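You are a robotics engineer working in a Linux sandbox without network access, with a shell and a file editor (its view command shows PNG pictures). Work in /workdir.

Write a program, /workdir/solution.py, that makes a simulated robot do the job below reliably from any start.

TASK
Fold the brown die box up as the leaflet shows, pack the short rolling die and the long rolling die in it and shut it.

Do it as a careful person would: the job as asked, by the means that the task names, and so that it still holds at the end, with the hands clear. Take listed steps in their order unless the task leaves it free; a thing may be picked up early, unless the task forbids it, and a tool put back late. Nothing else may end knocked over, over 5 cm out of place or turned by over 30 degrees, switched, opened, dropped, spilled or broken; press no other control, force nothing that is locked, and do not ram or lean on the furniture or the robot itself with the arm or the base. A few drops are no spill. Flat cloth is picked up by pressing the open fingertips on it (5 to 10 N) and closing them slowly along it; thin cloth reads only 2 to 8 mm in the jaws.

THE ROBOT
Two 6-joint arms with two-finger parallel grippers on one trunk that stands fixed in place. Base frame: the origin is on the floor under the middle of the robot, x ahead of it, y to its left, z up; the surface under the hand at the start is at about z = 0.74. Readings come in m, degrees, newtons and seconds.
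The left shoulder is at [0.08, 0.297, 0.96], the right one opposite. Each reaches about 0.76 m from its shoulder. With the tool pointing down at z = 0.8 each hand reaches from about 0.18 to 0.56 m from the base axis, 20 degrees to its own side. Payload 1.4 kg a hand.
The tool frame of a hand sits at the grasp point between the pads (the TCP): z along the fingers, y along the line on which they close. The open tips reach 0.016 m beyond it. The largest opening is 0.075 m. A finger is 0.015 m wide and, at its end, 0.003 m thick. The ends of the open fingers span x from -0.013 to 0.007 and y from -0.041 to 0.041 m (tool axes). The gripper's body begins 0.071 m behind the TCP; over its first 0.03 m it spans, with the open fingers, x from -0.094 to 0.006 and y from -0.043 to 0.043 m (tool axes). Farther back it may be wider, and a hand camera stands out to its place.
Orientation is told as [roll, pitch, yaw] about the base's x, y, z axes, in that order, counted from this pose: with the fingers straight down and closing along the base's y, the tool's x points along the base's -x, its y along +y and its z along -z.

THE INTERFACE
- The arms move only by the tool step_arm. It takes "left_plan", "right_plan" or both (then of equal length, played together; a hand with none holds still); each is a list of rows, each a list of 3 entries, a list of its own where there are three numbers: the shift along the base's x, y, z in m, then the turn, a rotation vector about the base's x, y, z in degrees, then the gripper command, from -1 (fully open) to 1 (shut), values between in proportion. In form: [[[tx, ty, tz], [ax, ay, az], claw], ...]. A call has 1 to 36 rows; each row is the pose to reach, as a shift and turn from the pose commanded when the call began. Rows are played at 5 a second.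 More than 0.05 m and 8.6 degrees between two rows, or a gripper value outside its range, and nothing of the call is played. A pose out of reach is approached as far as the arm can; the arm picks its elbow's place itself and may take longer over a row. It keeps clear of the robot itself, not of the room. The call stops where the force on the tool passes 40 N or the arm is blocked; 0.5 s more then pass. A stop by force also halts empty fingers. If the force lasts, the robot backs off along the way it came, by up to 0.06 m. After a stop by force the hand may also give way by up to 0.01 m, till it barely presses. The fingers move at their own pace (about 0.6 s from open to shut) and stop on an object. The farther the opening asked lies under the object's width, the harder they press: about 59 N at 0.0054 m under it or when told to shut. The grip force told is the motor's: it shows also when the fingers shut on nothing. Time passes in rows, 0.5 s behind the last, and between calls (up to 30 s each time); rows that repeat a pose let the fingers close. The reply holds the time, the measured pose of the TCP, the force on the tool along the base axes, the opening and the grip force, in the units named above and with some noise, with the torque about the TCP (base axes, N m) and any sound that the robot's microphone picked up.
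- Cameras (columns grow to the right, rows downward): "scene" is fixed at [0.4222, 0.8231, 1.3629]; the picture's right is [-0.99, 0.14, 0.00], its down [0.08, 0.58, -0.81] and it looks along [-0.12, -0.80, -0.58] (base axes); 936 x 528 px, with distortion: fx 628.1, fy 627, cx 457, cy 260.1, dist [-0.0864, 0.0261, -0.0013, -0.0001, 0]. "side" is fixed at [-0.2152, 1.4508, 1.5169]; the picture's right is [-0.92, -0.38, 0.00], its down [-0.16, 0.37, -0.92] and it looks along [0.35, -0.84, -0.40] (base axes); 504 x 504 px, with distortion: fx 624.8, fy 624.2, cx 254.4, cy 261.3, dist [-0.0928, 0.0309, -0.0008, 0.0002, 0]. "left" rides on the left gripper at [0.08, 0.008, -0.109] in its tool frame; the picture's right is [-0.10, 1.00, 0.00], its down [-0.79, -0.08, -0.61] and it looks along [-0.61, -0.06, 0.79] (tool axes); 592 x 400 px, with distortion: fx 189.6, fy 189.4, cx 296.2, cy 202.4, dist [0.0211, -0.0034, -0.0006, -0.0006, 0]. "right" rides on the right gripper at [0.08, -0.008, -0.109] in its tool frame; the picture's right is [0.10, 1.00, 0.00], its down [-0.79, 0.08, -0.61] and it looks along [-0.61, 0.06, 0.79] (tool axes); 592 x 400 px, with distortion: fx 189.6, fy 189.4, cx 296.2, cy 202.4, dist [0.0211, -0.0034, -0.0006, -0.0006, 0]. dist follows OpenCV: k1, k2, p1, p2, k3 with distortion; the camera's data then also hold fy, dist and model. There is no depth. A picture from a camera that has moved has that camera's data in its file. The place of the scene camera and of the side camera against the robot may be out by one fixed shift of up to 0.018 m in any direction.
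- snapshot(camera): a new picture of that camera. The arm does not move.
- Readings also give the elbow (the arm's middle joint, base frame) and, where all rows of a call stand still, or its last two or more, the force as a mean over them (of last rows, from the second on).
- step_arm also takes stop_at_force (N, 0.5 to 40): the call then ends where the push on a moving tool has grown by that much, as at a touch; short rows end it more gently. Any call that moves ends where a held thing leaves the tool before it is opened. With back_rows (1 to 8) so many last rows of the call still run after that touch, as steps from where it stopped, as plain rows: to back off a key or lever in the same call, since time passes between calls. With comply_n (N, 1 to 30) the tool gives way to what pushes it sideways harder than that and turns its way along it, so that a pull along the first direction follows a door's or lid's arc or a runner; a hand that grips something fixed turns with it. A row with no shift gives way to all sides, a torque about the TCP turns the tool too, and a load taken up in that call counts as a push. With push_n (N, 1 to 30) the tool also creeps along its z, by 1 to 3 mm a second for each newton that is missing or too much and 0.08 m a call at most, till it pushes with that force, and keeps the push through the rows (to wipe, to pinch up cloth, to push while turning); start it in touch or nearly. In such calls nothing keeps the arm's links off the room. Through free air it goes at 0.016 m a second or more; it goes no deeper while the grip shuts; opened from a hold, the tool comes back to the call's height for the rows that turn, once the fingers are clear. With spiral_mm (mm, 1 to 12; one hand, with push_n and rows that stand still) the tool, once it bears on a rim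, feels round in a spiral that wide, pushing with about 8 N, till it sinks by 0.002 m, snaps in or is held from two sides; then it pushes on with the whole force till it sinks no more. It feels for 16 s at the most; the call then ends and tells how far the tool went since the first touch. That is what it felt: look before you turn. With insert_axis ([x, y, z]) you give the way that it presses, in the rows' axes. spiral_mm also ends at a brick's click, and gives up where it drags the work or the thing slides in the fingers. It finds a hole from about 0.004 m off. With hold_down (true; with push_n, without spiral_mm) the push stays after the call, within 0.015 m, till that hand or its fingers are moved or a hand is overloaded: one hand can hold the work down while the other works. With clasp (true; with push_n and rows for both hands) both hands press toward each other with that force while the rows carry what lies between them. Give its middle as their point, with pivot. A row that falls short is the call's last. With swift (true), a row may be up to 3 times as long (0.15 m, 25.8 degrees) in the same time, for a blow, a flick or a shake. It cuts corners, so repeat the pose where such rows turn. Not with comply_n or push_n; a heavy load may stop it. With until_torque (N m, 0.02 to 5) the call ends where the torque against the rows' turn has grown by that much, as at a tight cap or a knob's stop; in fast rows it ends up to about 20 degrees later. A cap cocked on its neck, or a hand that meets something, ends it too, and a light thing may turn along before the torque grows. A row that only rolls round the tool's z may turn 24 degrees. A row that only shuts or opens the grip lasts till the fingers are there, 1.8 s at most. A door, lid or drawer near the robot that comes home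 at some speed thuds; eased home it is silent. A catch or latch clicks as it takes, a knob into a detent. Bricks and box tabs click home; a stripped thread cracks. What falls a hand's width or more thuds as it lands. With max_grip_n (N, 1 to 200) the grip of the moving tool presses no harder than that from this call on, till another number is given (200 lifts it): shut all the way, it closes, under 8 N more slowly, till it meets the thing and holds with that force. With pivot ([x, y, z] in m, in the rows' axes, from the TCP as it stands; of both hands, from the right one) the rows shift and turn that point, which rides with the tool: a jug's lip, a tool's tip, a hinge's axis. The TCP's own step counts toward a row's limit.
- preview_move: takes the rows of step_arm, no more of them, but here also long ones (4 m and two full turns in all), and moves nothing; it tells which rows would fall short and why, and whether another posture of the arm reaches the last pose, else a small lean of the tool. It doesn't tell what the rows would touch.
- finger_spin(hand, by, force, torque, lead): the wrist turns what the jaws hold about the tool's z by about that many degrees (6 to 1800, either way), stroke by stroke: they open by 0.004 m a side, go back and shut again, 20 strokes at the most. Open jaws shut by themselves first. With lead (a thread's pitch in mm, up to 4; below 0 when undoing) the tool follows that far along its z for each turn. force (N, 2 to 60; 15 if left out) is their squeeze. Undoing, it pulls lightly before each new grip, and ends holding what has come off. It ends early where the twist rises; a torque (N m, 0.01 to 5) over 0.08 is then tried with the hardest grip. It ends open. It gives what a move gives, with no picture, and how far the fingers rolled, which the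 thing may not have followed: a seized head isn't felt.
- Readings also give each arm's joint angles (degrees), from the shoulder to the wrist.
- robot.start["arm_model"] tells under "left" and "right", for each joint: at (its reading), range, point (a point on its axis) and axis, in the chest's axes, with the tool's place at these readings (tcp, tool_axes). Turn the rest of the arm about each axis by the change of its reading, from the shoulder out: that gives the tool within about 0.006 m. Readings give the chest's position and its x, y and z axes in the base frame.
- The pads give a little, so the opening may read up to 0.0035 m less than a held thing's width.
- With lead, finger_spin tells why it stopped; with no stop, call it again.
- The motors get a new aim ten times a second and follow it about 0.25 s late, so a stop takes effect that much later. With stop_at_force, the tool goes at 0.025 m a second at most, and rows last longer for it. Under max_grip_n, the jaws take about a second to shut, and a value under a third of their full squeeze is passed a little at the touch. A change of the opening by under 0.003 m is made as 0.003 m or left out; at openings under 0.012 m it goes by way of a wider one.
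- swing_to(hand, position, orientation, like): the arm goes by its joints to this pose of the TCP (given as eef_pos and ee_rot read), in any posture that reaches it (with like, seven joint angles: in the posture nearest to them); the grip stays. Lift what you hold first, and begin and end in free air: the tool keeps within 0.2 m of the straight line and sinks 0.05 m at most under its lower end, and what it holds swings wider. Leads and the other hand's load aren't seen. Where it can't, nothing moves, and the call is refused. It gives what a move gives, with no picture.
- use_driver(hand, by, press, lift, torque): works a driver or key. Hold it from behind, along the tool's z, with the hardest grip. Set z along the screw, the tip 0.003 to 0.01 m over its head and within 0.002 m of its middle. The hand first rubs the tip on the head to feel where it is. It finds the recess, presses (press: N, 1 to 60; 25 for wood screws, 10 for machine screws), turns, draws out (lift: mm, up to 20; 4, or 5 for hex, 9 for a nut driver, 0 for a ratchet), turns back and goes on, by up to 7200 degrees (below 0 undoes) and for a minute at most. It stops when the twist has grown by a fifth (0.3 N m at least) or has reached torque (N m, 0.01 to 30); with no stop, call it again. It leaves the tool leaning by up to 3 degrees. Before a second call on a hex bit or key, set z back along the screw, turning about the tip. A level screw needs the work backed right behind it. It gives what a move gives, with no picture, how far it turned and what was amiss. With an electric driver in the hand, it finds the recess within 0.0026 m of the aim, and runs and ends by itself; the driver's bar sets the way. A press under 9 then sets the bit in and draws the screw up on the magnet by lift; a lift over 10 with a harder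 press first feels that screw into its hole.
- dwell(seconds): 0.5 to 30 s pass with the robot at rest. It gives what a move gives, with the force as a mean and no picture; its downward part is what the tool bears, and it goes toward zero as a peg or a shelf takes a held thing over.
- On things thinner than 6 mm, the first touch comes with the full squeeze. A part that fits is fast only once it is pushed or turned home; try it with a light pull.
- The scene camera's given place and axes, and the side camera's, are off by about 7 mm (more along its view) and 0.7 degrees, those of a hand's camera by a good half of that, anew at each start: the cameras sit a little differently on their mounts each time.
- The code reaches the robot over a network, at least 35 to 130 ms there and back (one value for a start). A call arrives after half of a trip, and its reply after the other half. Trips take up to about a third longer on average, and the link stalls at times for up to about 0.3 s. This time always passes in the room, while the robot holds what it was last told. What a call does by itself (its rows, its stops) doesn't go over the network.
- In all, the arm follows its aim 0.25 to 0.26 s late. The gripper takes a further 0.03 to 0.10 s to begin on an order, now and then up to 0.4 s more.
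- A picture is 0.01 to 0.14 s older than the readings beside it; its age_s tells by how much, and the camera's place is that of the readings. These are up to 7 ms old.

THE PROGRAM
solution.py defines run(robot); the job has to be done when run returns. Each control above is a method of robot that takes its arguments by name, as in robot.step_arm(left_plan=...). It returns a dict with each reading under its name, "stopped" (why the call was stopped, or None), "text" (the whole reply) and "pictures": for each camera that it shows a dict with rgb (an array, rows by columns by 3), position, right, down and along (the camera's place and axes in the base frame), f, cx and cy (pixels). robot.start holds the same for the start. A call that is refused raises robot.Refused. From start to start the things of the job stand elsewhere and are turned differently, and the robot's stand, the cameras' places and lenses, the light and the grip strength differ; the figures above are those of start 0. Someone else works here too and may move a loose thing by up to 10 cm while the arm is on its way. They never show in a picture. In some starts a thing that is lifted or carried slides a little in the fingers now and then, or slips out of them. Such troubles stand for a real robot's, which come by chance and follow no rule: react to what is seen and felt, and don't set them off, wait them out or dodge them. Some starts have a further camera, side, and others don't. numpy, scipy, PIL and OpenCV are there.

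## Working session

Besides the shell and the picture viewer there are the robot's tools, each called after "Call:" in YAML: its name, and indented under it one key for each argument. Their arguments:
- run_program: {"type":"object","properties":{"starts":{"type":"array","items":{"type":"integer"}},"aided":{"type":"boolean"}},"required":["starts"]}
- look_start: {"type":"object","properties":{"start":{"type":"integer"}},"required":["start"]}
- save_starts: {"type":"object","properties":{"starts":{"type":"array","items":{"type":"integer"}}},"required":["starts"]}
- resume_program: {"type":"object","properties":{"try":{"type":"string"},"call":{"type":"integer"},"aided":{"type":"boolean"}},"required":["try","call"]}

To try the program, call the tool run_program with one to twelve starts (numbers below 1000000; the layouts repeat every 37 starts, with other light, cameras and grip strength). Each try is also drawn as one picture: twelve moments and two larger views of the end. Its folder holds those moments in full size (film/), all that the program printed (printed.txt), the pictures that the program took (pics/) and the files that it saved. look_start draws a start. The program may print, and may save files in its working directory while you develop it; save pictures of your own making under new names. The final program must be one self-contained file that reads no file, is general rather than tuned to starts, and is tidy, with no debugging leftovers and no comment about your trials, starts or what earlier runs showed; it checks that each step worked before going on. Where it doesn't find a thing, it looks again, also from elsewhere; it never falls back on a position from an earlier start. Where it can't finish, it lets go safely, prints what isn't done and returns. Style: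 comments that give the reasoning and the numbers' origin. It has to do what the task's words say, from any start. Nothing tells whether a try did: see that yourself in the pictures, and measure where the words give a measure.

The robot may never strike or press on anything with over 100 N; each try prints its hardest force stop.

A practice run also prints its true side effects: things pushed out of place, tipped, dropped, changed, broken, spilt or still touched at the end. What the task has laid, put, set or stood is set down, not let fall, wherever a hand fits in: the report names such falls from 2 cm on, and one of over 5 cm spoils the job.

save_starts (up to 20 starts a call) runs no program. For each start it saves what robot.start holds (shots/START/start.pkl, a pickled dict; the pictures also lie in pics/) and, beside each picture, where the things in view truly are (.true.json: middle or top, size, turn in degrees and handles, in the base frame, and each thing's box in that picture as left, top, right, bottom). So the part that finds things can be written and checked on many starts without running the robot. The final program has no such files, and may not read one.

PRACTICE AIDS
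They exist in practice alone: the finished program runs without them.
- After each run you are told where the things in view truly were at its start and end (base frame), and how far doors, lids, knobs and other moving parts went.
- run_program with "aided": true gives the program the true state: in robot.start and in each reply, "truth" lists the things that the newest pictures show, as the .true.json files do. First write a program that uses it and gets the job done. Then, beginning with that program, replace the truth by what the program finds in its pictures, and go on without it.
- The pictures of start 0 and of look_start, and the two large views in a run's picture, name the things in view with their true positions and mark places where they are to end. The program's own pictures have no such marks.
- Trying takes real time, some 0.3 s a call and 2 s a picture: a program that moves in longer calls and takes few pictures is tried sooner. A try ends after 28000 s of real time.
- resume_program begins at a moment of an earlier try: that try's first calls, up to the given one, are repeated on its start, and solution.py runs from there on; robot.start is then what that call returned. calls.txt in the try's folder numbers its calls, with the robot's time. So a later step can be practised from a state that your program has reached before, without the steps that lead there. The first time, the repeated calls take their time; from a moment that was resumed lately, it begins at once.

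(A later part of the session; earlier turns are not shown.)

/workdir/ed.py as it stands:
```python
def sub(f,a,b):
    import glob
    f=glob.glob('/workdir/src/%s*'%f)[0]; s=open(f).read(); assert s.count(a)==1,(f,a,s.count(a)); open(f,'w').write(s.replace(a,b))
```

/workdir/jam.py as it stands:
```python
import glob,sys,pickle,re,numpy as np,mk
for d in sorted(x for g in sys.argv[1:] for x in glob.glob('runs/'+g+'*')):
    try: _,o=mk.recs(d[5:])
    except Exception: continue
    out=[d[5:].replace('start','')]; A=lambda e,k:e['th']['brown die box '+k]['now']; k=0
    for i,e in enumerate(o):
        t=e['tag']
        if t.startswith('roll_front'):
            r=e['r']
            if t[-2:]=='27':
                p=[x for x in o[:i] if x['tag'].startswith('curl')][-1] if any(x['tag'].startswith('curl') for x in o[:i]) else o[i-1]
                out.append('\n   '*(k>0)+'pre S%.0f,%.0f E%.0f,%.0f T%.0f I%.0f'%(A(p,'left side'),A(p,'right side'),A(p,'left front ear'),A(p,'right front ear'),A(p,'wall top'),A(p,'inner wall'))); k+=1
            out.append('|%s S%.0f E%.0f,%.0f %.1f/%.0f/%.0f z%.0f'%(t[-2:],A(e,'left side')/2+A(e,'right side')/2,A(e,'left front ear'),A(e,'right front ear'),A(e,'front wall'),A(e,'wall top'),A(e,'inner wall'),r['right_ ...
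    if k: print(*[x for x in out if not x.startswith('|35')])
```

```bash
cd /workdir && cat src/70_fold.py
```

```text
# ------------------------------------------------------------------- folding

# A crease springs back to about 0.6 of the angle that it is held at, and takes some 2.5 s to set. So a panel
# that is to stand at 90 degrees is folded to about 150 and held there. A wall's crease resists with 0.2 N m.

class Folding(Preparing):
    """The leaflet's steps. Most are worked in the bench's y-z plane, where `spoke` gives a panel's way."""

    def prise(self, arm, hold, name, foot, length, end):
        """Get a flat panel off the table from this arm's side while the other hand presses at `hold()`. Its crease
        lies `foot` from the middle of the base; it is lifted to the angle `end` and comes to rest at about 20."""
        k, holder, r = arm.side, self.other(arm), length - 1

        def edge(angle, r, inward=0.0, lift=0.0, gap=32):
            """The outer finger's pad against the cut edge."""
            return self.bench.aim(vec(0, k * foot, 0) + r * spoke(k, angle), rpy(-12 * k), gap, k,
                                  lift * spoke(k, angle + 90) - inward * spoke(k, angle))

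        self.approach(lambda: [(holder, up(hold(), 80)), (arm, up(edge(0, r + 40, gap=OPEN), 80))], bent=[name])
        self.press(holder, hold())
        held = holder.aim
        # The holding hand takes up what friction on the table may not.
        braced = held._replace(force=held.force + self.bench.R @ vec(0, 4.5 * k, 0))
        for _ in range(4):
            if self.angle(name) > 12:
                return
            # No finger gets under card that lies flat. But a pad that is pressed against the edge with 10 N lifts
            # it by friction. The tip first feels for the table, so that it meets the edge at its full height.
            # If the edge slips off, it stays raised a little, and that gives the next go a better hold.
            self.move((arm, up(edge(0, r + 13), 20)))
            self.move((arm, edge(0, r + 12), edge(0, r + 12, 1, -4), edge(0, r, 3.5, -3), edge(0, r, 10, -2)),
                      (holder, braced), step=4)
            self.move((arm, *[edge(a, r, np.interp(a, [25, 52], [10, 5.3]), min(4, 0.21 * a))
                              for a in np.linspace(0, end, 14)[1:]]), step=8)
            self.wait(4)
            self.move((arm, edge(34, r, 2), up(edge(0, r + 13), 30), up(edge(0, r + 17, gap=0), 33)),
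                      (holder, held), step=6)
            self.note({name: 22})
            self.look(arm, bent=[name])
        expect(self.angle(name) > 12, "the card does not come off the table")

    def fold_side(self, arm):
        """A side stops at 142 degrees, where its ears meet the front and back walls, and springs back to 83."""
        k, name = arm.side, SIDES[int(arm.side * cos(self.box.state["yaw"]) < 0)]

        def behind(angle, share=0.0, r=43):
            """Shut fingertips on the outer face, with a share of the 3.5 N that bend the crease from there."""
            point = vec(0, k * (HALF_V + 4 * sin(angle)), CARD / 2 - 2 * cos(angle)) + r * spoke(k, angle)
            return self.bench.aim(point, rpy(-k * np.interp(angle, [30, 90], [40, 25])),
                                  force=3.5 * share * spoke(k, angle + 90))

        self.prise(arm, lambda: self.pressing(0, -30 * k, rpy(25 * k)), name, HALF_V, WALL, 45)
        low = min(self.angle(name) / 3, 8)
        self.move((arm, up(behind(low, r=68), 25)))
        self.move((arm, behind(low, r=66), behind(low + 1), *[behind(a, (a - 8) / 32) for a in range(16, 41, 8)],
                   *[behind(a, 1) for a in range(46, 149, 6)]), step=6)
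        self.wait(8)
        self.move((arm, *[behind(a, np.interp(a, [89, 148], [0, 0.85])) for a in np.linspace(143, 67, 8)],
                   up(behind(59, r=63), 40)), step=8)
        self.note({name: 83})
        self.release()
        self.look(*self.arms, bent=[name])
        expect(self.angle(name) > 72, "it springs back to %.0f degrees" % self.angle(name))

    def swivel(self, goal):
        """Take the tray by one of its sides to where its front wall lies under the right hand."""
        for _ in range(3):
            swing = wrap(goal.yaw - self.box.state["yaw"])
            if apart(self.box.frame, goal) < 20 and abs(swing) < 8:
                return
            arm = self.right if abs(self.box.state["yaw"] % 360 - 180) > 80 else self.left
            self.release()
            self.withdraw(self.other(arm))
            self.clamp_side(arm)
            self.carry(goal)
            self.release()
            self.look(arm)
        raise Trouble("the tray does not get to its stand")

    def hold_tray(self):
        """The left hand presses the tray down, leaning out of the right wrist's way."""
        def hold(y):
            return self.pressing(-5, y, rpy(-30, -8, 20), 18)

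        if self.holder is None:
            self.approach(lambda: [(self.left, up(hold(60), 110))])
            self.move((self.left, up(hold(35), 70)))
            self.press(self.left, hold(35))

    def fold_ear(self, arm, far):
        """The right hand folds the front ears, the left one the back ears; far is 1 for the far one, else -1.
        One finger sweeps the ear round its upright crease. It starts low, with its tip leading, or it would tip
        the side over and jam the ear on the wall below. Toward the end the other finger backs the side."""
        k, side = arm.side, "right" if far > 0 else "left"
        name = side + (" front ear" if arm is self.right else " back ear")

        def view():
            return [(arm, self.bench.aim((0, 90 * k, 120), rpy(0, -30, -90 * k), OPEN))]

        def at(angle, push=0.0, above=0):
            along, outward = vec(-far * sin(angle), k * cos(angle), 0), vec(far * cos(angle), k * sin(angle), 0)
            r, height, tilt = (np.interp(angle, [40, 70], ends) for ends in ((42, 36), (18, 28), (9, 0)))
            point = r * along + 1.5 * outward + vec(far * np.interp(angle, [70, 110], [6, 0]), 5.4 * k, height + above)
            return foot.aim(point, rot("y", far * tilt) @ rpy(0, -40, -90 * k),
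                            np.interp(angle, [40, 70, 95, 125], [0, 50, 50, 1.5 - far * point[0]]), -k * far,
                            -push * outward * vec(np.interp(angle, [95, 125], [1, 0]), 1, 0))

        if arm is self.right:
            self.swivel(STANDS[name])
            self.withdraw(*[arm] * (self.holder is None))
            self.hold_tray()
        else:
            self.clamp_front()
            self.carry(STANDS[name])
        self.approach(view, bent=[name])
        if self.angle(name) > 72:
            return
        foot = self.bench.at((far * HALF_V, k * WALL, CARD / 2), rot("y", far * (90 - self.angle(side + " side"))))
        self.travel((arm, at(-25, above=60)), height=75)
        self.move((arm, at(-25), *[at(a, np.interp(a, [0, 20, 90], [0, 3, 2])) for a in np.linspace(-15, 152, 24)]),
                  step=6)
        self.wait(6)
        self.move((arm, *[at(a) for a in np.linspace(142, 70, 8)], *[up(drawn(at(70), 8), h) for h in (0, 45)]), step=8)
        self.note({name: 86})
        self.approach(view, bent=[name])
        expect(self.angle(name) > 72, "the %s stands at only %.0f degrees" % (name, self.angle(name)))

    def prise_front(self):
        """The left hand holds the front wall down from between the ears, so that it is the inner wall that rises."""
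        self.swivel(BENCH)
        self.withdraw(self.right)
        self.release()
        self.prise(self.right, lambda: self.pressing(0, -HALF_U - 18, rpy(0, -43, -90), 15),
                   "top", HALF_U + WALL, 56, 52)
        self.release()

    def on_front(self, front, curl, r):
        """A point of the card that far beyond the front wall's top crease, for these angles of wall and crease."""
        return vec(-5, -HALF_U, CARD / 2) + WALL * spoke(-1, front) + r * spoke(-1, front + curl)

    def outer_pad(self, point, tilt, gap, force=(0, 0, 0)):
        return self.bench.aim(point, rpy(tilt), gap, -1, force)

    def curl_front(self):
        """Break in the crease at the top of the front wall; once the wall stands, a push on a straight inner wall
        would only bend both over. The next crease, 7 mm further on, may be the weaker one, so the fingers splint it:
        their tips reach 4 mm across it."""
        arm, seen = self.right, (self.angle("front"), self.angle("top"))

        def point(front, curl, r):
            """The hand comes from the robot's side, where nothing stands."""
            return self.on_front(front, curl, r) - vec(0.5 * r, 0, 0)

        def below(front, curl, r):
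            """The open fingers astride the card, the outer one 10 mm from it."""
            return self.outer_pad(point(front, curl, r) + 10 * spoke(-1, front + curl - 90),
                                  90 - max(front + curl, 36), np.interp(r, [0, 40], [20, 45]))

        def at(front, curl, r=2.5, lift=0.0, gap=0):
            """A lift comes with a push toward the wall's foot, so that the tray does not tip."""
            return self.bench.aim(point(front, curl, r), rpy(90 - front - curl), gap,
                                  force=lift * spoke(-1, front + 90) - max(lift, 0) / 2 * spoke(-1, front))

        def lift(curls, r):
            """Held at 53 degrees, the wall comes to rest at 30, well off the table."""
            self.move((arm, *[at(*angles, r, 4) for angles in np.linspace((8, curls[0]), (53, curls[1]), 7)]), step=6)
            self.wait(5)
            self.check_grip(arm)
            self.move((arm, at(42, curls[1], r, 1), at(31, curls[1], r), at(31, curls[1], r, gap=24)), step=8)
            self.note({"front": 31, "top": curls[1]})

        # The pads would stick if they had to slide in under the card, so it is first lifted by its end.
        self.move((arm, below(*seen, 75)))
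        self.clamp(arm, below(*seen, 40), at(seen[0] + 4, max(seen[1], 32 - seen[0]), 33, 1, 8), step=6)
        lift((30, 7), 33)
        self.move((arm, at(31, 7, 6, gap=24)), step=6)
        self.strive((arm, at(31, 7, gap=24), -self.bench.R @ spoke(-1, 38), -4, 4))
        self.clamp(arm, arm.aim)
        self.move((arm, *[at(np.interp(a, [30, 90], [31, 0]), a, lift=np.interp(a, [30, 90], [0, -6]))
                          for a in np.linspace(20, 116, 15)]), step=6)
        self.wait(7)
        self.move((arm, at(0, 95, lift=-2), at(0, 70)), step=6)
        lift((68, 60), 2.5)
        self.move((arm, below(31, 64, 25)), step=8)

    def roll_front(self):
        """Raise the front wall against the ears, and roll the inner wall over them."""
        arm, foot = self.right, self.on_front(0, 0, -WALL)

        def behind(angle, r, tilt, gap, push=0.0):
            """The outer finger behind the wall; the inner wall stays between the fingers."""
            return self.outer_pad(foot + r * spoke(-1, angle) + 2 * spoke(-1, angle - 90), tilt, gap,
                                  push * spoke(-1, angle + 90))

        def roll(curl):
            """The inner finger comes over the inner wall's edge and draws it down, bending the two creases above
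            it by so much together; the first takes most of that. The outer finger stays well below the wall's top."""
            point = (self.on_front(89, min(0.85 * curl, 90), 6.8) + CARD / 2 * spoke(-1, curl)
                     + np.interp(curl, [45, 100], [32, 39]) * spoke(-1, 89 + curl))
            width = point[1] + HALF_U + 2
            tilt = max(0, heading((width, point[2] - np.interp(curl, [80, 105], [38, 28]))))
            force = 0, np.interp(curl, [60, 100], [1.5, 0.3]), -np.interp(curl, [55, 70, 90, 120, 140], [0, 5, 8, 8, 5])
            return self.bench.aim(point, rpy(tilt), width / cos(tilt), 1, force)

        if self.angle("front") < 41:
            # The fingers open late, so as to pass over the ears.
            entry, low, gaps = [behind(39, 75, 20, 50), behind(15, 75, 40, 45)], 16, [40, 73]
        else:
            # The wall has been up before, and has sprung back half way.
            entry, low, gaps = [behind(48, 80, 25, 73), behind(33, 70, 40, 73)], 35, [73, 73]
        # The wall is kept just short of upright, or it would push the ears' corners far in under the inner wall.
        sweep = [behind(a, 44, np.interp(a, [60, 84], [40, 56]), np.interp(a, [20, 50], gaps),
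                        np.interp(a - low, [4, 29], [0, 4])) for a in np.linspace(low, 84, 12)]
        self.move((arm, *entry, *sweep), step=6)
        self.note({"front": 51, "top": 52, "inner": 0})
        self.move((arm, *[roll(curl) for curl in np.linspace(42, 111, 13)]), step=5)
        self.note({"inner": 30})
        # The sides lean outward a little, so the ears' corners stand above the wall. If the inner wall gets to lie
        # on them, friction holds them there until it slopes by some 30 degrees, which takes up to 25 N.
        if arm.where().p[2] > arm.aim.p[2] + 5:
            expect(self.strive((arm, arm.aim, vec(0, 0, -1), 0, 19), tries=5)[0] < 6, "the inner wall jams on the ears")
        self.move((arm, *[roll(curl) for curl in np.linspace(117, 140, 5)]), step=5)
        self.note({"top": 56, "inner": 60})

    def lock_front(self):
        """Pinch the inner wall's tabs into their slots."""
        arm, foot = self.right, self.on_front(0, 0, -WALL)

        def pinch(height, gap, lift=0.0, push=0.0):
            return self.outer_pad(foot + vec(0, -2, height), 0, gap, (0, push, lift))

        def ease():
            """Without a limit, a hard grip would spring wide open."""
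            self.move((arm, *[up(arm.aim, 0)._replace(gap=15)] * 2), max_grip_n=8)

        # The tabs come over their slots when the wall is pinched near its foot and not pressed down.
        self.move((arm, pinch(14.5, 34, -4, 1.5), pinch(8.5, 24, -6), pinch(3.5, 22, -9), pinch(5.5, 22),
                   pinch(6.5, 14, 1), pinch(6.5, 0, 1), pinch(6.5, 0, 1)), step=4)
        self.wait(1)
        self.check_grip(arm, 3 * CARD)
        ease()
        for grip in 10, 7, 12, 7, 10, 14, 7, 10:
            if self.locked():
                break
            self.move((arm, pinch(30, 16)), step=6)
            self.move((arm, *[pinch(30, 0)] * 5), max_grip_n=grip)
            # Under a light grip the pads slide down the wall, and the inner one drags the tabs home. They fit their
            # slots only with the three plies just touching, and a grip often comes out much harder than its limit.
            if arm.grip < 30 and arm.gap < 3 * CARD + 2 and not self.locked():
                self.move((arm, pinch(30, 0, -14), pinch(6.5, 0, -21)), step=3)
                self.move((arm, pinch(6.5, 0)), step=6)
            ease()
        self.move((arm, arm.aim._replace(gap=30), pinch(78, 30)), step=8, max_grip_n=200)

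    def locked(self):
        """Each of the two tabs clicks as it goes home, and nothing else does."""
        return self.heard.count("click") >= 2

    def raise_front(self):
        if not self.locked():
            self.swivel(BENCH)
            self.approach(lambda: [(self.right, self.outer_pad(vec(-5, -HALF_U - 110, 112), 20, OPEN))], height=110,
                          bent=[("front", "top"), "inner"] if self.angle("front") > 41 else [("front", "top")])
            self.hold_tray()
            if self.angle("front") < 20 or self.angle("top") + self.angle("inner") < 45:
                self.curl_front()
            self.roll_front()
            self.lock_front()
        expect(self.locked(), "the tabs have not clicked home")
        self.note({"front": 90, "top": 84, "inner": 96, "left front ear": 90, "right front ear": 90,
                   "left side": 89, "right side": 89})

    def hold_at(self, stand, bent):
        """The right hand holds the box for a fold of the lid's. If it has let go, a try has failed, and what is
        known of these creases is in doubt."""
        if self.holder is None:
            self.look_round(bent)
        self.clamp_front()
        self.carry(STANDS[stand])

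    def behind_back(self, angle, r, push=0.0, tilt=56):
        """Shut fingertips on the outside of the back wall, or of what hangs on it."""
        point = vec(-5, HALF_U, CARD / 2) + r * spoke(1, angle) + 3 * spoke(1, angle - 90)
        return self.bench.aim(point, rpy(-tilt), force=push * spoke(1, angle + 90))

    def raise_back(self):
        """The back wall stands up against its ears, and springs half way back. Only a push near its foot
        bends its own crease rather than the lid's."""
        arm, at, bent = self.left, self.behind_back, [("back", "lid")]
        self.hold_at("back", bent)
        self.approach(lambda: [(arm, up(at(3, 235), 60))], height=self.overhead(), bent=bent)
        # The right hand tips the box, so that a finger gets under.
        level = self.right.aim
        tipped = swung(level, self.bench.world((0, -58, 0)), 7 * self.bench.R[:, 0])
        self.move((self.right, tipped), (arm, at(3, 225)), step=6)
        if self.angle("back") + self.angle("lid") + self.angle("flap") < 35:
            # The fingertips lift the flap over the gripper's body and go down again to the wall, whichever of the
            # two creases has given.
            self.move((arm, at(3, 178), at(14, 175, 1), at(30, 175, 1, 62), at(45, 160, 1.3, 72), at(61, 118, 1.7, 72),
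                       at(52, 89, 1, 70), at(36, 68, 0, 63), at(24, 50)), step=12)
        else:
            self.move((arm, at(8, 110), at(12, 62), at(24, 50)), step=10)
        self.move((arm, at(35, 47, 3), at(45, 45, 4), *[at(a, 45, 5) for a in (55, 65, 75, 82, 88)]),
                  (self.right, level, level._replace(force=level.force + 3 * self.bench.R[:, 1])), step=6)
        self.wait(7)
        self.move((arm, at(75, 45, 3), at(55, 45), at(30, 60), at(20, 120), at(25, 230)), (self.right, level), step=14)
        # The lid is left straight or, if its crease is the weaker one, at about 23 degrees.
        self.note({"back": 45, "lid": 11})
        self.approach(lambda: [(arm, arm.lookout)], bent=bent)
        # In the pictures, up to 15 degrees of the wall's can pass for a bend of the lid.
        expect(self.angle("back") > 28, "the back wall stands at only %.0f degrees" % self.angle("back"))

    def fold_wing(self, side):
        """The left hand clamps the wing from the flap's end and rolls it over."""
        arm, k, name = self.left, SIDE[side], side + " wing"
        bent = [("back", "lid"), name]

        def at(angle, gap=0, out=0, low=0.0, w=0):
            """`low` straightens the lid, so that the wrist can roll far enough."""
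            box = self.box.but({name: angle, "back": np.interp(low, [0, 1], [self.angle("back"), 42]),
                                "lid": np.interp(low, [0, 1], [self.angle("lid"), 6])})
            return drawn(box.grip(name, (174, 97 * k, w), 180 + 20 * k, k, gap), out)

        self.hold_at(name, bent)
        self.approach(lambda: [(arm, at(32, 55, 55, w=-10))], height=200, bent=bent)
        start = max(32, self.angle(name))
        self.move((arm, at(start, 55, 55, w=-10), at(start, 55, w=-10)), step=12)
        self.clamp(arm, at(start))
        # At 154 degrees the finger is wedged between wing and lid. A wing has to end at 87 or more to get
        # past the box's side, so it is given the time to set fully.
        self.move((arm, *[at(a, low=(a - start) / 50) for a in np.linspace(start + 8, 154, 11)]), step=10)
        self.wait(13)
        self.check_grip(arm)
        self.move((arm, *[at(a, low=1) for a in np.linspace(144, 92, 5)], at(92, 30, low=1), at(92, 30, 70, 1)),
                  step=10)
        self.note({name: 90, "back": 40, "lid": 12})
        self.look(arm, bent=bent)
        expect(self.angle(name) > 78, "the %s stands at only %.0f degrees" % (name, self.angle(name)))

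    def fold_flap(self):
        """The left hand clamps the flap by its end. To roll it over, the wrist needs the lid brought low."""
        arm, bent = self.left, [("back", "lid"), "flap"]

        def at(back, lid, flap, gap=0, out=0):
            return self.box.but({"back": back, "lid": lid, "flap": flap}).grip("flap", (232 + out, 0, 0), 180, -1, gap)

        def angles():
            return self.angle("back"), self.angle("lid"), self.angle("flap")

        self.hold_at("flap", bent)
        self.approach(lambda: [(arm, at(*angles(), OPEN, 60))], height=220, bent=bent)
        back, lid, flap = angles()
        self.clamp(arm, at(back, lid, flap, 40, 60), at(back, lid, flap, 40))
        self.move((arm, *[at(np.interp(t, [0, 0.77], [back, 2]), np.interp(t, [0, 0.77], [lid, 12]),
                             flap + t * (110 - flap)) for t in np.linspace(0.1, 1, 10)]), step=10)
        self.wait(5)
        self.check_grip(arm)
        self.move((arm, at(16, 16, 64), at(16, 16, 64, 30), at(16, 16, 64, 30, 50)), step=10)
        self.note({"back": 16, "lid": 16, "flap": 64})
        self.look(arm, bent=bent)
        expect(self.angle("flap") > 48, "the flap stands at only %.0f degrees" % self.angle("flap"))
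```

```bash
cd /workdir && sed -i "s/t\[-2:\]=='27'/t[-2:] in ('27','28')/" jam.py && python3 jam.py 068; python3 jam.py 067
```

```text
068_140 pre S80,82 E91,89 T59 I-1 |28 S81 E98,96 89.7/53/-1 z1 |30 S85 E104,99 91.0/68/11 z1 |30 S91 E93,93 90.6/99/29 z5 |36 S91 E92,92 90.5/98/51 z2
068_143 pre S80,82 E90,91 T59 I1 |28 S81 E94,91 86.5/53/1 z3 |30 S86 E102,97 89.4/73/10 z0 |30 S91 E93,93 90.5/99/29 z5 |36 S91 E92,92 90.5/98/52 z2
068_145 pre S77,83 E91,89 T58 I3 |28 S81 E102,98 91.1/52/3 z3 |30 S83 E106,99 91.3/59/24 z3 |30 S85 E105,98 91.2/55/46 z16 |36 S90 E90,90 88.7/97/54 z1
068_146 pre S79,82 E89,89 T61 I-0 |28 S81 E95,92 86.8/54/-0 z2 |30 S87 E104,97 89.9/80/7 z-0 |30 S91 E93,93 90.6/99/32 z6 |36 S91 E92,92 90.5/98/52 z1
068_174 pre S79,82 E88,91 T59 I-1 |28 S81 E99,96 89.7/54/-0 z3 |30 S82 E102,100 91.5/56/15 z2 |30 S89 E90,90 87.7/92/38 z5 |36 S90 E90,90 88.7/97/54 z1
068_182 pre S81,82 E88,88 T64 I4 |28 S82 E97,96 88.9/57/4 z3 |30 S84 E95,95 88.7/64/22 z-1 |30 S90 E90,90 88.3/97/37 z4 |36 S90 E90,90 88.7/98/52 z3
068_184 pre S80,83 E92,93 T61 I0 |28 S81 E96,93 87.5/55/0 z2 |30 S85 E104,99 91.0/68/13 z1 |30 S91 E92,92 89.8/98/32 z4 |36 S91 E92,92 90.0/98/53 z3
068_5 pre S80,83 E88,90 T56 I1 |28 S81 E88,90 83.8/50/1 z2 |30 S86 E93,93 86.4/76/9 z-1 |30 S90 E91,91 89.4/98/32 z4 |36 S90 E90,91 89.5/98/51 z4
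068_57 pre S80,82 E89,90 T58 I-0 |28 S82 E99,98 91.2/52/-0 z3 |30 S82 E100,101 91.6/53/20 z2 |30 S91 E93,93 90.6/98/29 z5 |36 S91 E92,92 90.5/98/53 z3
068_6 pre S79,82 E88,90 T64 I0 |28 S80 E93,90 84.5/58/0 z4 |30 S86 E100,97 85.5/79/8 z-1 |30 S91 E99,96 86.6/92/16 z12 
   pre S79,82 E88,90 T64 I0 |28 S82 E94,96 85.8/59/24 z4 |30 S83 E92,95 79.0/64/32 z-0 |30 S91 E92,96 82.5/73/48 z9 |36 S90 E90,90 88.6/96/54 z2
068_60 pre S80,83 E88,92 T65 I-1 |28 S82 E92,92 85.4/58/-1 z3 |30 S88 E96,96 88.8/84/6 z-0 |30 S91 E93,94 90.6/99/28 z4 |36 S91 E92,92 90.5/99/50 z3
068_9 pre S79,83 E91,91 T55 I3 |28 S81 E93,91 87.0/50/3 z0 |30 S86 E102,96 88.8/77/9 z1 |30 S90 E93,93 90.3/98/34 z5 |36 S90 E92,92 90.5/98/53 z2
```

```bash
cd /workdir && for d in runs/068_*; do echo $d $(grep -c lock_front $d/log.txt) $(grep -c '^!!' $d/log.txt); done; for d in runs/067_*; do echo $d $(grep -c lock_front $d/log.txt) $(grep -c '^!!' $d/log.txt); done; sed -n '1,/^# 3/p' runs/068_start140/log.txt
```

```text
runs/068_start140 5 2
runs/068_start143 8 0
runs/068_start145 5 0
runs/068_start146 7 0
runs/068_start174 12 0
runs/068_start182 7 0
runs/068_start184 5 0
runs/068_start5 15 0
runs/068_start57 7 0
runs/068_start6 3 1
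runs/068_start60 7 0
runs/068_start9 7 0
runs/067_start173
runs/067_start174
runs/067_start175
runs/067_start176
runs/067_start177
runs/067_start178
runs/067_start179
runs/067_start180
runs/067_start181
runs/067_start182
runs/067_start183
runs/067_start184
# 0 find the blank and the dies t=0
1 travel:2 @=478,135,0,-9,0 short=418,341,0,47,0 long=340,-191,0,43,0
5 travel:2 
7 travel:2 
9 travel:2 
11 travel:2 
12 travel:2 r2,4,0 
14 travel:2 
16 travel:2 
18 travel:2 
   survey 196/15 155/2 180/24 185/16 261/13 180/4 279/1 y+3 3 3
20 travel:2 
22 travel:2 
   dies short -8,+4 +0 L61 long  -5,+12 +0 L76 place [395.0, 60.0] 0
# 1 move the short die aside t=43
23 travel:2 
   die short +1,+5 +0 L61
25 travel:2 short=365,317,0,39,0
26 clamp:3 short=357,313,0,40,0
!! Could not move the short die aside: the left hand holds 0.0 mm, not 28.
27 free:8 l-2,-1,-4 
28 free:10 
29 travel:2 
30 travel:2 
31 rest:4 
32 free:8 
33 free:10 
34 travel:2 
35 travel:2 
36 rest:4 
# 1 move the short die aside t=65
37 travel:2 
   die short +1,+6 -1 L61
39 travel:2 
   die short +0,+4 -1 L61
41 travel:2 
42 clamp:3 l-4,-1,-3 g27.6 short=355,315,0,39,0
43 pick:25 g27.6 short=359,317,32,39,1
44 travel:2 l-3,2,-5 g27.6 short=340,437,19,0,2
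45 lay:3 g27.6 short=342,433,1,0,2
46 lay:4 g28.0 short=342,432,0,0,0
47 lay:5 
48 lay:6 
# 2 move the long die aside t=86
49 travel:2 
50 travel:2 
   die long  -3,+2 -1 L76
52 travel:2 
53 clamp:3 g27.6 
54 pick:25 long=348,-190,0,34,0 row 3 (right hand): the held thing left the tool
55 pick:25 l-2,-4,0 
!! Could not move the long die aside: the right hand holds 0.0 mm, not 28.
56 free:8 
57 free:10 
58 travel:2 
59 regain:3 
60 travel:2 
61 rest:4 
62 free:8 
63 free:10 
64 travel:2 
65 regain:3 
66 travel:2 
67 rest:4 
# 2 move the long die aside t=114
68 travel:2 
   die long  -3,+1 -1 L76
70 travel:2 
71 clamp:3 r-4,-2,-2 g27.6 
72 pick:25 g27.6 long=353,-187,29,33,1
73 travel:2 r-5,-2,-6 g27.6 long=343,-420,22,1,0
74 lay:3 r-3,4,-2 g27.6 long=344,-415,0,1,1
75 lay:4 r-3,4,-2 g28.0 
76 lay:5 
77 lay:6 
# 3 lay the blank straight t=134grep: runs/067_start173/log.txt: No such file or directory
grep: runs/067_start173/log.txt: No such file or directory
grep: runs/067_start174/log.txt: No such file or directory
grep: runs/067_start174/log.txt: No such file or directory
grep: runs/067_start175/log.txt: No such file or directory
grep: runs/067_start175/log.txt: No such file or directory
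grep: runs/067_start176/log.txt: No such file or directory
grep: runs/067_start176/log.txt: No such file or directory
grep: runs/067_start177/log.txt: No such file or directory
grep: runs/067_start177/log.txt: No such file or directory
grep: runs/067_start178/log.txt: No such file or directory
grep: runs/067_start178/log.txt: No such file or directory
grep: runs/067_start179/log.txt: No such file or directory
grep: runs/067_start179/log.txt: No such file or directory
grep: runs/067_start180/log.txt: No such file or directory
grep: runs/067_start180/log.txt: No such file or directory
grep: runs/067_start181/log.txt: No such file or directory
grep: runs/067_start181/log.txt: No such file or directory
grep: runs/067_start182/log.txt: No such file or directory
grep: runs/067_start182/log.txt: No such file or directory
grep: runs/067_start183/log.txt: No such file or directory
grep: runs/067_start183/log.txt: No such file or directory
grep: runs/067_start184/log.txt: No such file or directory
grep: runs/067_start184/log.txt: No such file or directory
```

```bash
cd /workdir && python3 - <<'E'
from ed import sub
sub('70','[1.5, 0.3])','[1.5, 1.0])')
sub('70','np.interp(a, [60, 84], [40, 56])','np.interp(a, [60, 85], [40, 56])')
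sub('70','np.linspace(low, 84, 12)','np.linspace(low, 85, 12)')
E
awk 'length>120' src/[0-9]*.py; cat x2.py; cat mk.py | head -60; for s in 177 182; do cat runs/067_start$s/printed.txt; grep -n -i -B3 -A3 "left the tool" runs/067_start$s/calls.txt | cut -c1-200 | head -20; done; ls runs/067_start177
```

```text
SPLIT['roll_front:30']=8
"""python3 mk.py [last=N] [fails=N] [RUN_startN STEP] [extra.py] | final"""
import sys,pickle,glob,re,os
def recs(r):
    d=sorted(glob.glob('/workdir/runs/%s*'%(r if '_' in r else '%03d_'%int(r))))[0]; f=open(d+'/rec.pkl','rb'); o=[]
    try:
        while 1: o.append(pickle.load(f))
    except EOFError: return d,o
if __name__=='__main__':
    opt=dict(last=99,fails=2); opt.update({a.split('=')[0]:int(a.split('=')[1]) for a in sys.argv[1:] if '=' in a})
    extra=[a for a in sys.argv[1:] if a.endswith('.py')]; pos=[a for a in sys.argv[1:] if '=' not in a and not a.endswith('.py')]
    core='\n\n'.join(open(f).read() for f in sorted(glob.glob('src/[0-9]*.py'))); st=None
    if pos==['final']: open('solution.py','w').write(core); sys.exit()
    for run,step in zip(pos[::2],pos[1::2]):
        step,_,new=step.partition(':'); step,_,k=step.partition('.'); d,rec=recs(run); r=[r for r in rec if r['step']==int(step)][int(k or 0)]; q=[x['r'] for x in rec if x['n']<=r['n'] and 'left_eef_pos' in x['r']][-1]
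        cams=pickle.load(open(sorted(glob.glob('runs/*_start'+d.split('start')[1]+'/cams.pkl'))[-1],'rb'))
        st=(st or [])+[([q['t']/1000,*q['left_eef_pos'],*q['right_eef_pos']],pickle.dumps((r['n'],r['th'],r['job'],cams,int(new or step))))]; print(d,'call',r['n'],r['tag'],r['name'])
    open('solution.py','w').write('STATE=%r; LAST=%d; FAILS=%d\n'%(st,opt['last'],opt['fails'])+core+''.join('\n\n'+open(f).read() for f in ['src/dev.py']+extra))
Could not pack the short die: the left hand holds 0.0 mm, not 28.
The box is folded, packed and shut.
Could not raise and lock the front wall: stopped in row 2 (right hand): the force on the tool passed its limit at 40 N (the readings are from after the stop); the commanded pose is now the measured one.
Could not pack the long die: the right hand holds 0.0 mm, not 28.
The box is folded, packed and shut.
calls.txt
film
film.png
pics
printed.txt
solution.py
```

```bash
cd /workdir && cat src/80_job.py; cat src/60_prepare.py
```

```text
# --------------------------------------------------------- packing, shutting

class Job(Folding):

    def stands_at(self, goal):
        return apart(self.box.frame, goal) < 40 and abs(wrap(goal.yaw - self.box.state["yaw"])) < 10

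    def stand(self, goal):
        """Leave the open box standing there."""
        if self.holder is not None or not self.stands_at(goal):
            self.withdraw(*[self.left] * (self.holder is None))
            self.clamp_front()
            self.carry(goal)
            self.release()

    def pack(self, index):
        """Lay a die in the box, along the front wall: the short one at the back, the long one at the front,
        with room for the fingers beside them and for the wings and the flap to come in."""
        die, (u, v) = self.dies[index], ((22, -15), (-19, -12))[index]
        if self.contains(die):
            return
        # A die that slips must not fall far or onto the sloping lid. So it travels low, to the front wall or,
        # with the lid turned out of the left hand's way, to the far side.
        stand, gate = (STANDS["right wing"], (40, -165)) if die.state["y"] > 0 else (BENCH, (-125, v))
        self.stand(stand)
        arm, lean = self.pick(die)
        if lean < 0:
            # Over the box the wrist cannot lean that way.
            self.put_aside(die, arm, lean)
            arm, lean = self.pick(die)

        def at(u, v, height):
            # The die weighs about 2.5 N.
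            aim = self.box.frame.aim((u, v, height), rpy(0, -lean, -90))
            return arm.raised(aim, 0)._replace(force=vec(0, 0, 2.5 * (height > 10)))

        clearance = distance_from(cells(self.box.solids()))
        low = min(clearance(row.p) for row in arm.route(at(*gate, 35), 35)) > 55
        self.travel((arm, at(*gate, 35 if low else 90)), height=35 if low else self.overhead())
        self.check_grip(arm, Die.WIDTH + 0.5)
        self.approach(lambda: [(arm, at(u, v, 85))], height=85)
        self.check_grip(arm, Die.WIDTH + 0.5)
        self.move((arm, at(u, v, 65), at(u, v, 16)), step=8)
        self.lay(arm, at(u, v, CARD + 6))
        laid = die.at(self.box.frame.sub(u, v, 90))
        self.travel((arm, arm.raised(self.box.frame.aim((0, -30, 100), rpy(0, 0, -90), OPEN), 0)), height=75)
        picture = self.eyes.take(arm)
        steel = 1 - picture.spread_out(picture.card, CARD + Die.HEIGHT)[cells(laid.solids()) > 0].mean()
        expect(steel > 0.4, "the die is not seen in the box")
        die.state = laid.state

    @staticmethod
    def along_lid(back, lid, r):
        """A point of the lid that far from its hinge."""
        return vec(0, HALF_U, CARD / 2) + WALL * spoke(1, back) + r * spoke(1, back + lid)

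    def on_lid(self, back, lid, push=0.0, off=0.0, ahead=0.0):
        """Shut fingertips on the lid's outside, a little beyond its middle."""
        angle = back + lid
        return self.bench.aim(self.along_lid(back, lid, 62) + (3.5 + off) * spoke(1, angle - 90),
                              rpy(-np.interp(angle, [35, 90, 145, 180], [62, 55, 52, 42])),
                              force=push * spoke(1, angle + 90) + ahead * spoke(1, angle))

    def lid_to(self, lid, most, ahead):
        """A move for `strive`. The push ahead keeps the back wall upright."""
        return self.left, self.on_lid(89.5, lid, ahead=ahead), self.bench.R @ spoke(1, 180 + lid), 2, most

    def tuck_flap(self):
        """The left hand brings the lid down; the right one first backs the box, then tucks the flap in."""
        pusher, helper, bench, on_lid = self.left, self.right, self.bench, self.on_lid

        def on_flap(flap, off=0.0, down=0.0):
            """Shut fingertips against the flap's tip, with the lid at 55 degrees."""
            point = self.along_lid(90, 55, 102.8) + 44 * spoke(1, 145 + flap) - vec(0, 5 + off, 10)
            return bench.aim(point, rpy(np.interp(flap, [70, 110], [0, 15])), force=(0, 0, -down))

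        def backing(off=0.0, push=0.0):
            return bench.aim((0, -HALF_U - 4.5 - off, 44), rpy(35), force=(0, push, 0))

        back, lid, flap = self.angle("back"), self.angle("lid"), self.angle("flap")
        near = on_lid(back, lid, off=12)
        self.travel((helper, backing(15)), height=90)
        self.travel((pusher, near._replace(p=near.p + bench.R @ vec(0, 70, 0))), height=120)
        self.move((pusher, near), (helper, backing()), step=10)
        self.move((pusher, on_lid(back, lid), on_lid(back + 8, lid + 5, 2), on_lid(72, lid + 12, 2.3)), step=6)
        self.move((pusher, on_lid(82, lid + 15, 2.4), on_lid(88, 35, 2.6, 1)), (helper, backing(0, 1)), step=6)
        self.move((pusher, on_lid(89, 45, 2.6, 1)), step=6)
        # At 55 degrees the wings are inside the sides and the flap's tip is still above the front wall.
        expect(self.strive(self.lid_to(55, 8, 1))[0] < 5, "a wing catches on the box's side")
        self.wait(3)
        before = on_flap(flap, 15)
        below = backing()._replace(p=before.p + bench.R @ vec(0, -10, -15))
        self.move((helper, backing(10), below, before, on_flap(flap)), step=10)
        for angle in 75, 90, 102, 112:
            tuck = on_flap(angle, down=np.interp(angle, [75, 100], [2, 0]))
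            self.strive(self.lid_to(55, 12, 3), (helper, tuck, bench.R[:, 1], 2, 9))
        for angle in 62, 68, 73:
            short = self.strive(self.lid_to(angle, 20, 3))[0]
        expect(short < 5, "the flap catches on the front wall")
        loose = up(helper.aim, 0)
        self.move((helper, *[loose._replace(p=loose.p + bench.R @ step) for step in (vec(0, -15, 3), vec(0, -70, 30))]),
                  (pusher, on_lid(90, 74, 4, ahead=1)), step=8)

    def shut(self):
        arm, bent = self.left, [("back", "lid"), "flap"]

        def view():
            return [(self.right, self.box.frame.aim((-90, 0, 110), rpy(20, 0, -90), OPEN))]

        self.withdraw(arm)
        self.approach(view, bent=bent)
        if self.angle("back") + self.angle("lid") < 120 and not self.stands_at(BENCH):
            self.stand(BENCH)
            self.approach(view, bent=bent)
        # Without the flap in the box, the back wall and the lid spring much further open than this.
        if self.angle("back") + self.angle("lid") < 155:
            self.tuck_flap()
        else:
            self.withdraw(self.right)
            self.travel((arm, self.on_lid(90, 74, off=20)), height=120)
        for angle in 82, 90:
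            self.strive(self.lid_to(angle, 14, 0))
        self.wait(12)
        self.move((arm, self.on_lid(90, 90), self.on_lid(90, 90, off=90)), step=8)
        self.wait(8)
        self.note({"back": 89, "lid": 90, "flap": 89})
        self.look_round(bent)
        expect(self.angle("back") + self.angle("lid") > 172, "the lid does not stay shut")

    def steps(self):
        return [("find the blank and the dies", self.take_stock),
                ("move the short die aside", partial(self.clear_away, 0)),
                ("move the long die aside", partial(self.clear_away, 1)),
                ("lay the blank straight", self.straighten),
                ("fold up the first side", partial(self.fold_side, self.left)),
                ("fold up the second side", partial(self.fold_side, self.right)),
                ("fold in the far front ear", partial(self.fold_ear, self.right, 1)),
                ("fold in the near front ear", partial(self.fold_ear, self.right, -1)),
                ("lift the inner wall", self.prise_front),
                ("raise and lock the front wall", self.raise_front),
                ("fold in the far back ear", partial(self.fold_ear, self.left, 1)),
                ("fold in the near back ear", partial(self.fold_ear, self.left, -1)),
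                ("raise the back wall", self.raise_back),
                ("fold the left wing", partial(self.fold_wing, "left")),
                ("fold the right wing", partial(self.fold_wing, "right")),
                ("fold the flap", self.fold_flap),
                ("stand the lid up", self.raise_back),
                ("pack the short die", partial(self.pack, 0)),
                ("pack the long die", partial(self.pack, 1)),
                ("shut the lid", self.shut),
                ("clear the hands", partial(self.withdraw, *self.arms))]

    def work(self, steps):
        """Each step gets four tries, and whatever goes wrong, the hands let go. Gives the steps left undone."""
        for i, (what, step) in enumerate(steps):
            for _ in range(4):
                try:
                    step()
                    if any(arm.lost for arm in self.arms):
                        self.back_off()
                    break
                except Exception as trouble:
                    print("Could not %s: %s." % (what, trouble))
                    self.back_off()
            else:
                return [what for what, _ in steps[i:]]
        return []


def run(robot):
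    job = Job(robot)
    undone = job.work(job.steps())
    print("Not done: " + ", ".join(undone) + "." if undone else "The box is folded, packed and shut.")
# ------------------------------------------------------------ making ready

# Views of the flat blank for each hand: from its middle ahead and to the hand's own side, height, roll, pitch, yaw.
# They turn every joint well each way; the second lot lies near the poses in which the hands will fold.
FIRST_VIEWS = (-20, 40, 150, -15, -10, 20), (0, 0, 120, 0, -30, -75), (20, 20, 130, 15, 0, -25)
SECOND_VIEWS = ((0, 90, 110, -30, 0, 0), (-40, 20, 110, 10, -15, -100), (-80, -30, 130, 0, -35, -45),
                (20, 40, 100, 25, 0, 0))
# Where the box stands for each fold: in the hand's reach, clear of the other arm, the trunk and the leaflet.
STANDS = {"right front ear": Frame(380, 20, 72), "left front ear": BENCH,
          "right back ear": Frame(403, 0, 104), "left back ear": Frame(403, 0, 104), "back": Frame(390, 0, 95),
          "left wing": Frame(455, 0, 102), "right wing": Frame(410, 10, 138), "flap": Frame(390, 0, 100)}


class Preparing(Handling):
    """Finds the things, calibrates, clears the bench and lays the blank straight."""

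    def __init__(self, link):
        super().__init__(link)
        self.dies = []          # the short one first
        self.free = None        # the cells in which the table is known to be bare
        self.place = None       # where the blank is to lie while its sides are folded

    def find_blank(self):
        """Gives the pictures that it took."""
        self.withdraw(*self.arms)
        pictures = [self.eyes.take(arm) for arm in (*self.arms, None)]
        self.box = search(pictures, Box(420, 50, 0), np.arange(0, 360, 6), 300)
        expect(max(picture.score(self.box) / (picture.stencil(self.box).sum() + 1) for picture in pictures) > 0.45,
               "the blank is not seen")
        return pictures

    def survey(self, views):
        """Calibrate on the blank where it lies; gives the pictures, with their cameras' corrected poses."""
        eyes, known = self.eyes, len(self.eyes.sightings)
        pictures = self.find_blank()
        blank, middle, first = self.box, self.box.frame.world((40, 0, 0)), pictures[-1]
        eyes.places.append(vec(*(blank.state[name] for name in ("x", "y", "yaw"))))
        for arm in self.arms:
            k = arm.side
            for ahead, aside, height, roll, pitch, yaw in views:
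                # Not so far that the hand could meet what stands behind the blank, and nearer if out of reach.
                wanted = vec(min(middle[0] + ahead, 440), k * max(k * middle[1] + aside, -60), height)
                aims = [ROOM.aim(point, rpy(k * roll, pitch, k * yaw), OPEN)
                        for point in np.linspace(wanted, vec(330, 200 * k, height), 11)]
                aim = next((aim for aim in aims if arm.suits(aim, 8)), None)
                if aim is not None:
                    self.travel((arm, aim))
                    pictures.append(eyes.take(arm))
            self.withdraw(arm)
        pictures.append(eyes.take())
        before, after = (search([picture], blank, blank.state["yaw"] + np.arange(-30, 31, 2), 130).frame
                         for picture in (first, pictures[-1]))
        expect(apart(before, after) < 7 and abs(before.yaw - after.yaw) < 3, "the blank has been moved")
        seen = [picture.arm for picture in pictures[3:] if eyes.sight(picture, blank)]
        if min(map(seen.count, self.arms)) < 2:
            del eyes.sightings[known:]
            raise Trouble("the hands' cameras do not see the blank clearly")
        self.box = eyes.calibrate()
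        for picture in pictures:
            picture.place(eyes.pose(picture.arm, picture.q))
        return pictures

    def take_stock(self):
        """Find the blank, the dies and the bare table, and choose where to work."""
        pictures = self.survey(FIRST_VIEWS)
        for more in self.sweep():
            pictures += more
            found = [die for picture in pictures for die in picture.dies() if self.within_bounds(die)]
            # A die counts once it shows at the same place in two pictures.
            groups = [[other for other in found if apart(other.frame, die.frame) < 25] for die in found]
            groups.sort(key=len)
            groups = groups[-1:] + [group for group in groups if apart(group[0].frame, groups[-1][0].frame) > 55][-1:]
            if len(groups) == 2 and len(groups[1]) > 1:
                break
        expect(len(groups) == 2, "two dies are not seen")
        # Seen aslant, a die looks longer than it is.
        self.dies = sorted((min(group, key=Die.length) for group in groups), key=Die.length)
        # The leaflet shows boxes too, so only green counts as bare, and what the blank and the dies cover.
        bare = np.max([picture.spread_out(picture.table) > 0.5 for picture in pictures], axis=0).astype(np.uint8)
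        bare |= cv2.dilate(cells(solid for thing in (self.box, *self.dies) for solid in thing.solids()), disc(20))
        self.free = cv2.morphologyEx(bare, cv2.MORPH_CLOSE, disc(15))
        self.place = self.choose_place()

    @staticmethod
    def within_bounds(die):
        return 150 < die.state["x"] < 750 and abs(die.state["y"]) < 640

    def sweep(self):
        """Yields more and more pictures of the table, from other places each time."""
        yield []
        for x, y, yaw in (360, 150, -30), (380, 400, 20), (280, 250, 80):
            for arm in self.arms:
                self.travel((arm, ROOM.aim((x, y * arm.side, 200), rpy(0, -10, yaw * arm.side), OPEN)), height=200)
                picture = self.eyes.take(arm)
                self.withdraw(arm)
                yield [picture]

    def choose_place(self):
        """The lid points ahead or at the robot, so that each side lies under one hand. The blank keeps off what
        stands on the table, and may hang over the near edge as long as its middle is borne."""
        def cost(place):
            blank = self.box.at(place)
            standing = cv2.dilate(cells(blank.solids()), disc(25)) & (GRID[..., 0] > 480)
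            borne = cells([place.world([(u, v, 0) for u in (-HALF_U, HALF_U) for v in (-150, 150)])])
            return (((standing | borne) > self.free).sum() + apart(place, Frame(395, 40, 0))
                    + 10 * max(0, abs(wrap(place.yaw - self.box.state["yaw"])) - 90))

        return min((Frame(x, y, yaw) for x in (380, 395, 410) for y in (40, 60, 80) for yaw in (0, 180)), key=cost)

    @staticmethod
    def over(frame, lean):
        """The aim to take or leave a die. The tool leans only about the line on which the fingers close."""
        return frame.aim((0, 0, 6), rpy(0, -lean), OPEN)

    @staticmethod
    def reaches(arm, aim):
        return arm.suits(aim) and arm.suits(up(aim, 70))

    def grasp(self, arm, frame):
        """The most upright aim that takes a die across its width, and its lean; None if there is none in reach."""
        out = heading(frame.p - arm.base)
        turns = sorted((frame, frame.sub(0, 0, 180)), key=lambda turned: abs(wrap(turned.yaw - out)))
        return next(((self.over(turned, lean), lean) for lean in (0, 10, -10, 20, -20, 30, -30, 40) for turned in turns
                     if self.reaches(arm, self.over(turned, lean))), None)

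    def follow(self, die, arm):
        """Find the die again, by this hand's camera if it can; gives how far it is from where it was."""
        def looks():
            yield [self.eyes.take(arm)]
            self.withdraw(arm)
            yield [self.eyes.take(camera) for camera in (*self.arms, None)]
            yield from self.sweep()

        for pictures in looks():
            found = [seen for picture in pictures for seen in picture.dies() if self.within_bounds(seen)
                     and all(other is die or apart(seen.frame, other.frame) > 25 for other in self.dies)]
            if found:
                seen, before = min(found, key=lambda seen: apart(seen.frame, die.frame)), die.frame
                die.state = die.at(seen.frame).state
                return apart(seen.frame, before) + abs(wrap(2 * (seen.state["yaw"] - before.yaw))) / 2
        raise Trouble("a die is not seen")

    def contains(self, die):
        return self.angle("front") > 80 and (abs(self.box.frame.local(die.frame.p)[:2]) < (HALF_U, HALF_V)).all()

    def pick(self, die):
        """Look at the die from close by, take it and lift it; gives the arm and the tool's lean."""
        def plan():
            """Where no grasp is in reach, the aim is a fingertip on the die's top, to draw it nearer."""
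            arm = self.left if die.state["y"] > 0 else self.right
            touch = ROOM.aim((*die.frame.p[:2], Die.HEIGHT), rpy(0, -40, heading(die.frame.p - arm.base)), OPEN)
            return arm, *(self.grasp(arm, die.frame) or (touch, None))

        def hover(height):
            goal = arm.raised(up(aim, height), 0)
            self.travel((arm, goal), height=self.overhead() if apart(arm.aim, goal) > 100 else height)

        for _ in range(6):
            arm, aim, lean = plan()
            self.withdraw(self.other(arm))
            hover(60)
            off = self.follow(die, arm)
            expect(not self.contains(die), "the die has got into the box")
            if off > 20 or plan()[0] is not arm:
                continue
            arm, aim, lean = plan()
            hover(40)
            if lean is not None:
                self.clamp(arm, aim, thick=Die.WIDTH + 0.5)
                self.load = arm, arm.aim
                self.move((arm, up(arm.aim, 30)), step=10)
                self.check_grip(arm, Die.WIDTH + 0.5)
                return arm, lean
            # A fingertip grips steel better than the table does.
            way, touch = rot("z", heading(arm.base - aim.p))[:, 0], aim._replace(gap=0)
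            pull = touch._replace(p=touch.p + 80 * way, force=4 * way - vec(0, 0, 8))
            self.move((arm, up(touch, 30), touch, touch._replace(force=vec(0, 0, -8)), pull._replace(p=touch.p), pull,
                       up(pull, 0), up(pull, 50)), step=8)
            die.state = die.at(Frame(*pull.p[:2], die.state["yaw"])).state
        raise Trouble("a die cannot be taken")

    def sweeping(self):
        """A function that tells how near the blank, or a hand that works on it, will yet come to a point."""
        frames = self.box.frame.toward(self.place, 8) + self.place.toward(BENCH, 10) + list(STANDS.values())
        # The hands come down to the table ahead of the front wall and behind the flap.
        hands = BENCH.world([(u, v, 0) for u in (-270, 360) for v in (-100, 90)])
        return distance_from(cells([hands] + [solid for frame in frames for solid in self.box.at(frame).solids()]))

    def clear_away(self, index):
        die = self.dies[index]
        if self.sweeping()(die.frame.p) < 55:
            self.put_aside(die, *self.pick(die))

    def put_aside(self, die, arm, lean):
        """Lay the die that this hand holds on bare table, out of the way and in easy reach."""
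        clearance, room = self.sweeping(), distance_from((self.free == 0) | cells(self.box.solids()))
        other, handy = next(other for other in self.dies if other is not die), Frame(340, 420 * arm.side, 0)

        def merit(spot):
            # A die's corners lie 42 mm from its middle, and the gripper's body juts out 94 mm ahead of it.
            margin = min(clearance(spot.p) - 60, 2 * (room(spot.p) - 60), room(spot.world((70, 0, 0))) - 50,
                         apart(spot, other.frame) - 110, 10)
            return margin - 0.03 * apart(spot, handy) - 0.1 * abs(spot.yaw)

        spots = sorted((Frame(x, y * arm.side, yaw) for x in range(160, 581, 20) for y in range(100, 601, 20)
                        for yaw in range(-90, 91, 45)), key=merit, reverse=True)
        spot = next((spot for spot in spots if all(self.reaches(arm, self.over(spot, a)) for a in (0, lean))), None)
        expect(spot, "there is no place for the die")
        aim = self.over(spot, lean)._replace(gap=0)
        self.travel((arm, up(aim, 25)), height=35)
        self.check_grip(arm, Die.WIDTH + 0.5)
        self.lay(arm, aim)
        die.state = die.at(spot).state

    def straighten(self):
        """Drag the blank to its place with a fingertip of each hand, and calibrate there."""
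        for _ in range(4):
            self.withdraw(*self.arms)
            self.look(*self.arms)
            start, swing = self.box.frame, wrap(self.place.yaw - self.box.state["yaw"])
            if apart(start, self.place) < 25 and abs(swing) < 12:
                self.survey(SECOND_VIEWS)
                return
            # The arms' give takes up about 8 degrees of the turn.
            goal, rows = self.place.sub(0, 0, np.clip(swing, -8, 8)), {}
            for arm in self.arms:
                # Half way through the turn the fingertips are abreast; near the trunk they keep to the far part
                # of the card. Card slides on the table at 0.45 of the push.
                spot = rot("z", -start.yaw - swing / 2) @ vec(np.clip(370 - start.p[0], 0, 55), 90 * arm.side, CARD)
                points = np.array([frame.world(spot) for frame in start.toward(goal, 12)])
                rows[arm] = [arm.raised(Aim(p, rpy(-10 * arm.side), 0, None), 0)._replace(
                    force=8 * (0.45 * way / np.linalg.norm(way) - vec(0, 0, 1)))
                    for p, way in zip(points, np.gradient(points, axis=0))]
            self.travel(*[(arm, arm.raised(up(aims[0], 40), 0)) for arm, aims in rows.items()])
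            down = vec(0, 0, -8)
            self.move(*[(arm, up(aims[0], 0), aims[0]._replace(force=down), *aims, aims[-1]._replace(force=down),
                         up(aims[-1], 0), up(aims[-1], 40)) for arm, aims in rows.items()], step=8)
            self.box = self.box.at(self.place)
        raise Trouble("the blank does not follow the fingertips")
```

```bash
cd /workdir && head -5 runs/067_start177/calls.txt; wc -l runs/067_start177/calls.txt; tail -110 runs/067_start177/calls.txt | cut -c1-110 | grep -v preview | head -60; ls runs/067_start177/pics | tail -30
```

```text
1 4.2 s step_arm
2 4.3 s snapshot
3 4.3 s snapshot
4 4.4 s snapshot
5 7.2 s step_arm
414 runs/067_start177/calls.txt
305 750.8 s step_arm
306 758.4 s dwell
307 762.7 s step_arm
308 764.9 s step_arm
309 764.9 s snapshot
310 765.0 s snapshot
311 769.8 s step_arm
312 772.8 s step_arm
313 777.6 s step_arm
314 780.3 s step_arm
315 780.3 s snapshot
316 781.3 s step_arm
317 784.2 s step_arm
318 785.2 s step_arm
319 786.7 s step_arm
320 788.5 s step_arm
321 790.2 s step_arm
322 791.0 s step_arm
323 791.9 s step_arm
324 793.5 s step_arm
325 794.4 s step_arm
326 795.8 s step_arm
327 796.5 s step_arm
328 798.9 s step_arm
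329 799.0 s snapshot
330 800.4 s step_arm
331 800.4 s snapshot
332 801.4 s step_arm
333 804.6 s step_arm
334 805.8 s step_arm
335 810.0 s step_arm
336 812.9 s step_arm
337 813.0 s snapshot
338 813.0 s snapshot
339 815.9 s step_arm
340 817.0 s step_arm
341 817.8 s step_arm
342 821.3 s step_arm
343 822.1 s step_arm
344 823.4 s step_arm
345 823.5 s snapshot
346 828.3 s step_arm
347 832.9 s step_arm
348 832.9 s snapshot
349 833.0 s snapshot
350 837.1 s step_arm
351 838.2 s step_arm
352 842.2 s step_arm
353 845.1 s step_arm
354 849.9 s step_arm
355 850.0 s snapshot
356 851.0 s step_arm
357 854.2 s step_arm
358 855.4 s step_arm
359 858.7 s step_arm
360 861.6 s step_arm
361 861.7 s snapshot
362 861.8 s snapshot
363 864.9 s step_arm
364 866.0 s step_arm
361_left.json
361_left.png
368_left.json
368_left.png
369_scene.json
369_scene.png
376_left.json
376_left.png
379_right.json
379_right.png
380_scene.json
380_scene.png
386_right.json
386_right.png
392_right.json
392_right.png
393_scene.json
393_scene.png
400_right.json
400_right.png
402_right.json
402_right.png
403_scene.json
403_scene.png
443_left.json
443_left.png
444_right.json
444_right.png
445_scene.json
445_scene.png
```

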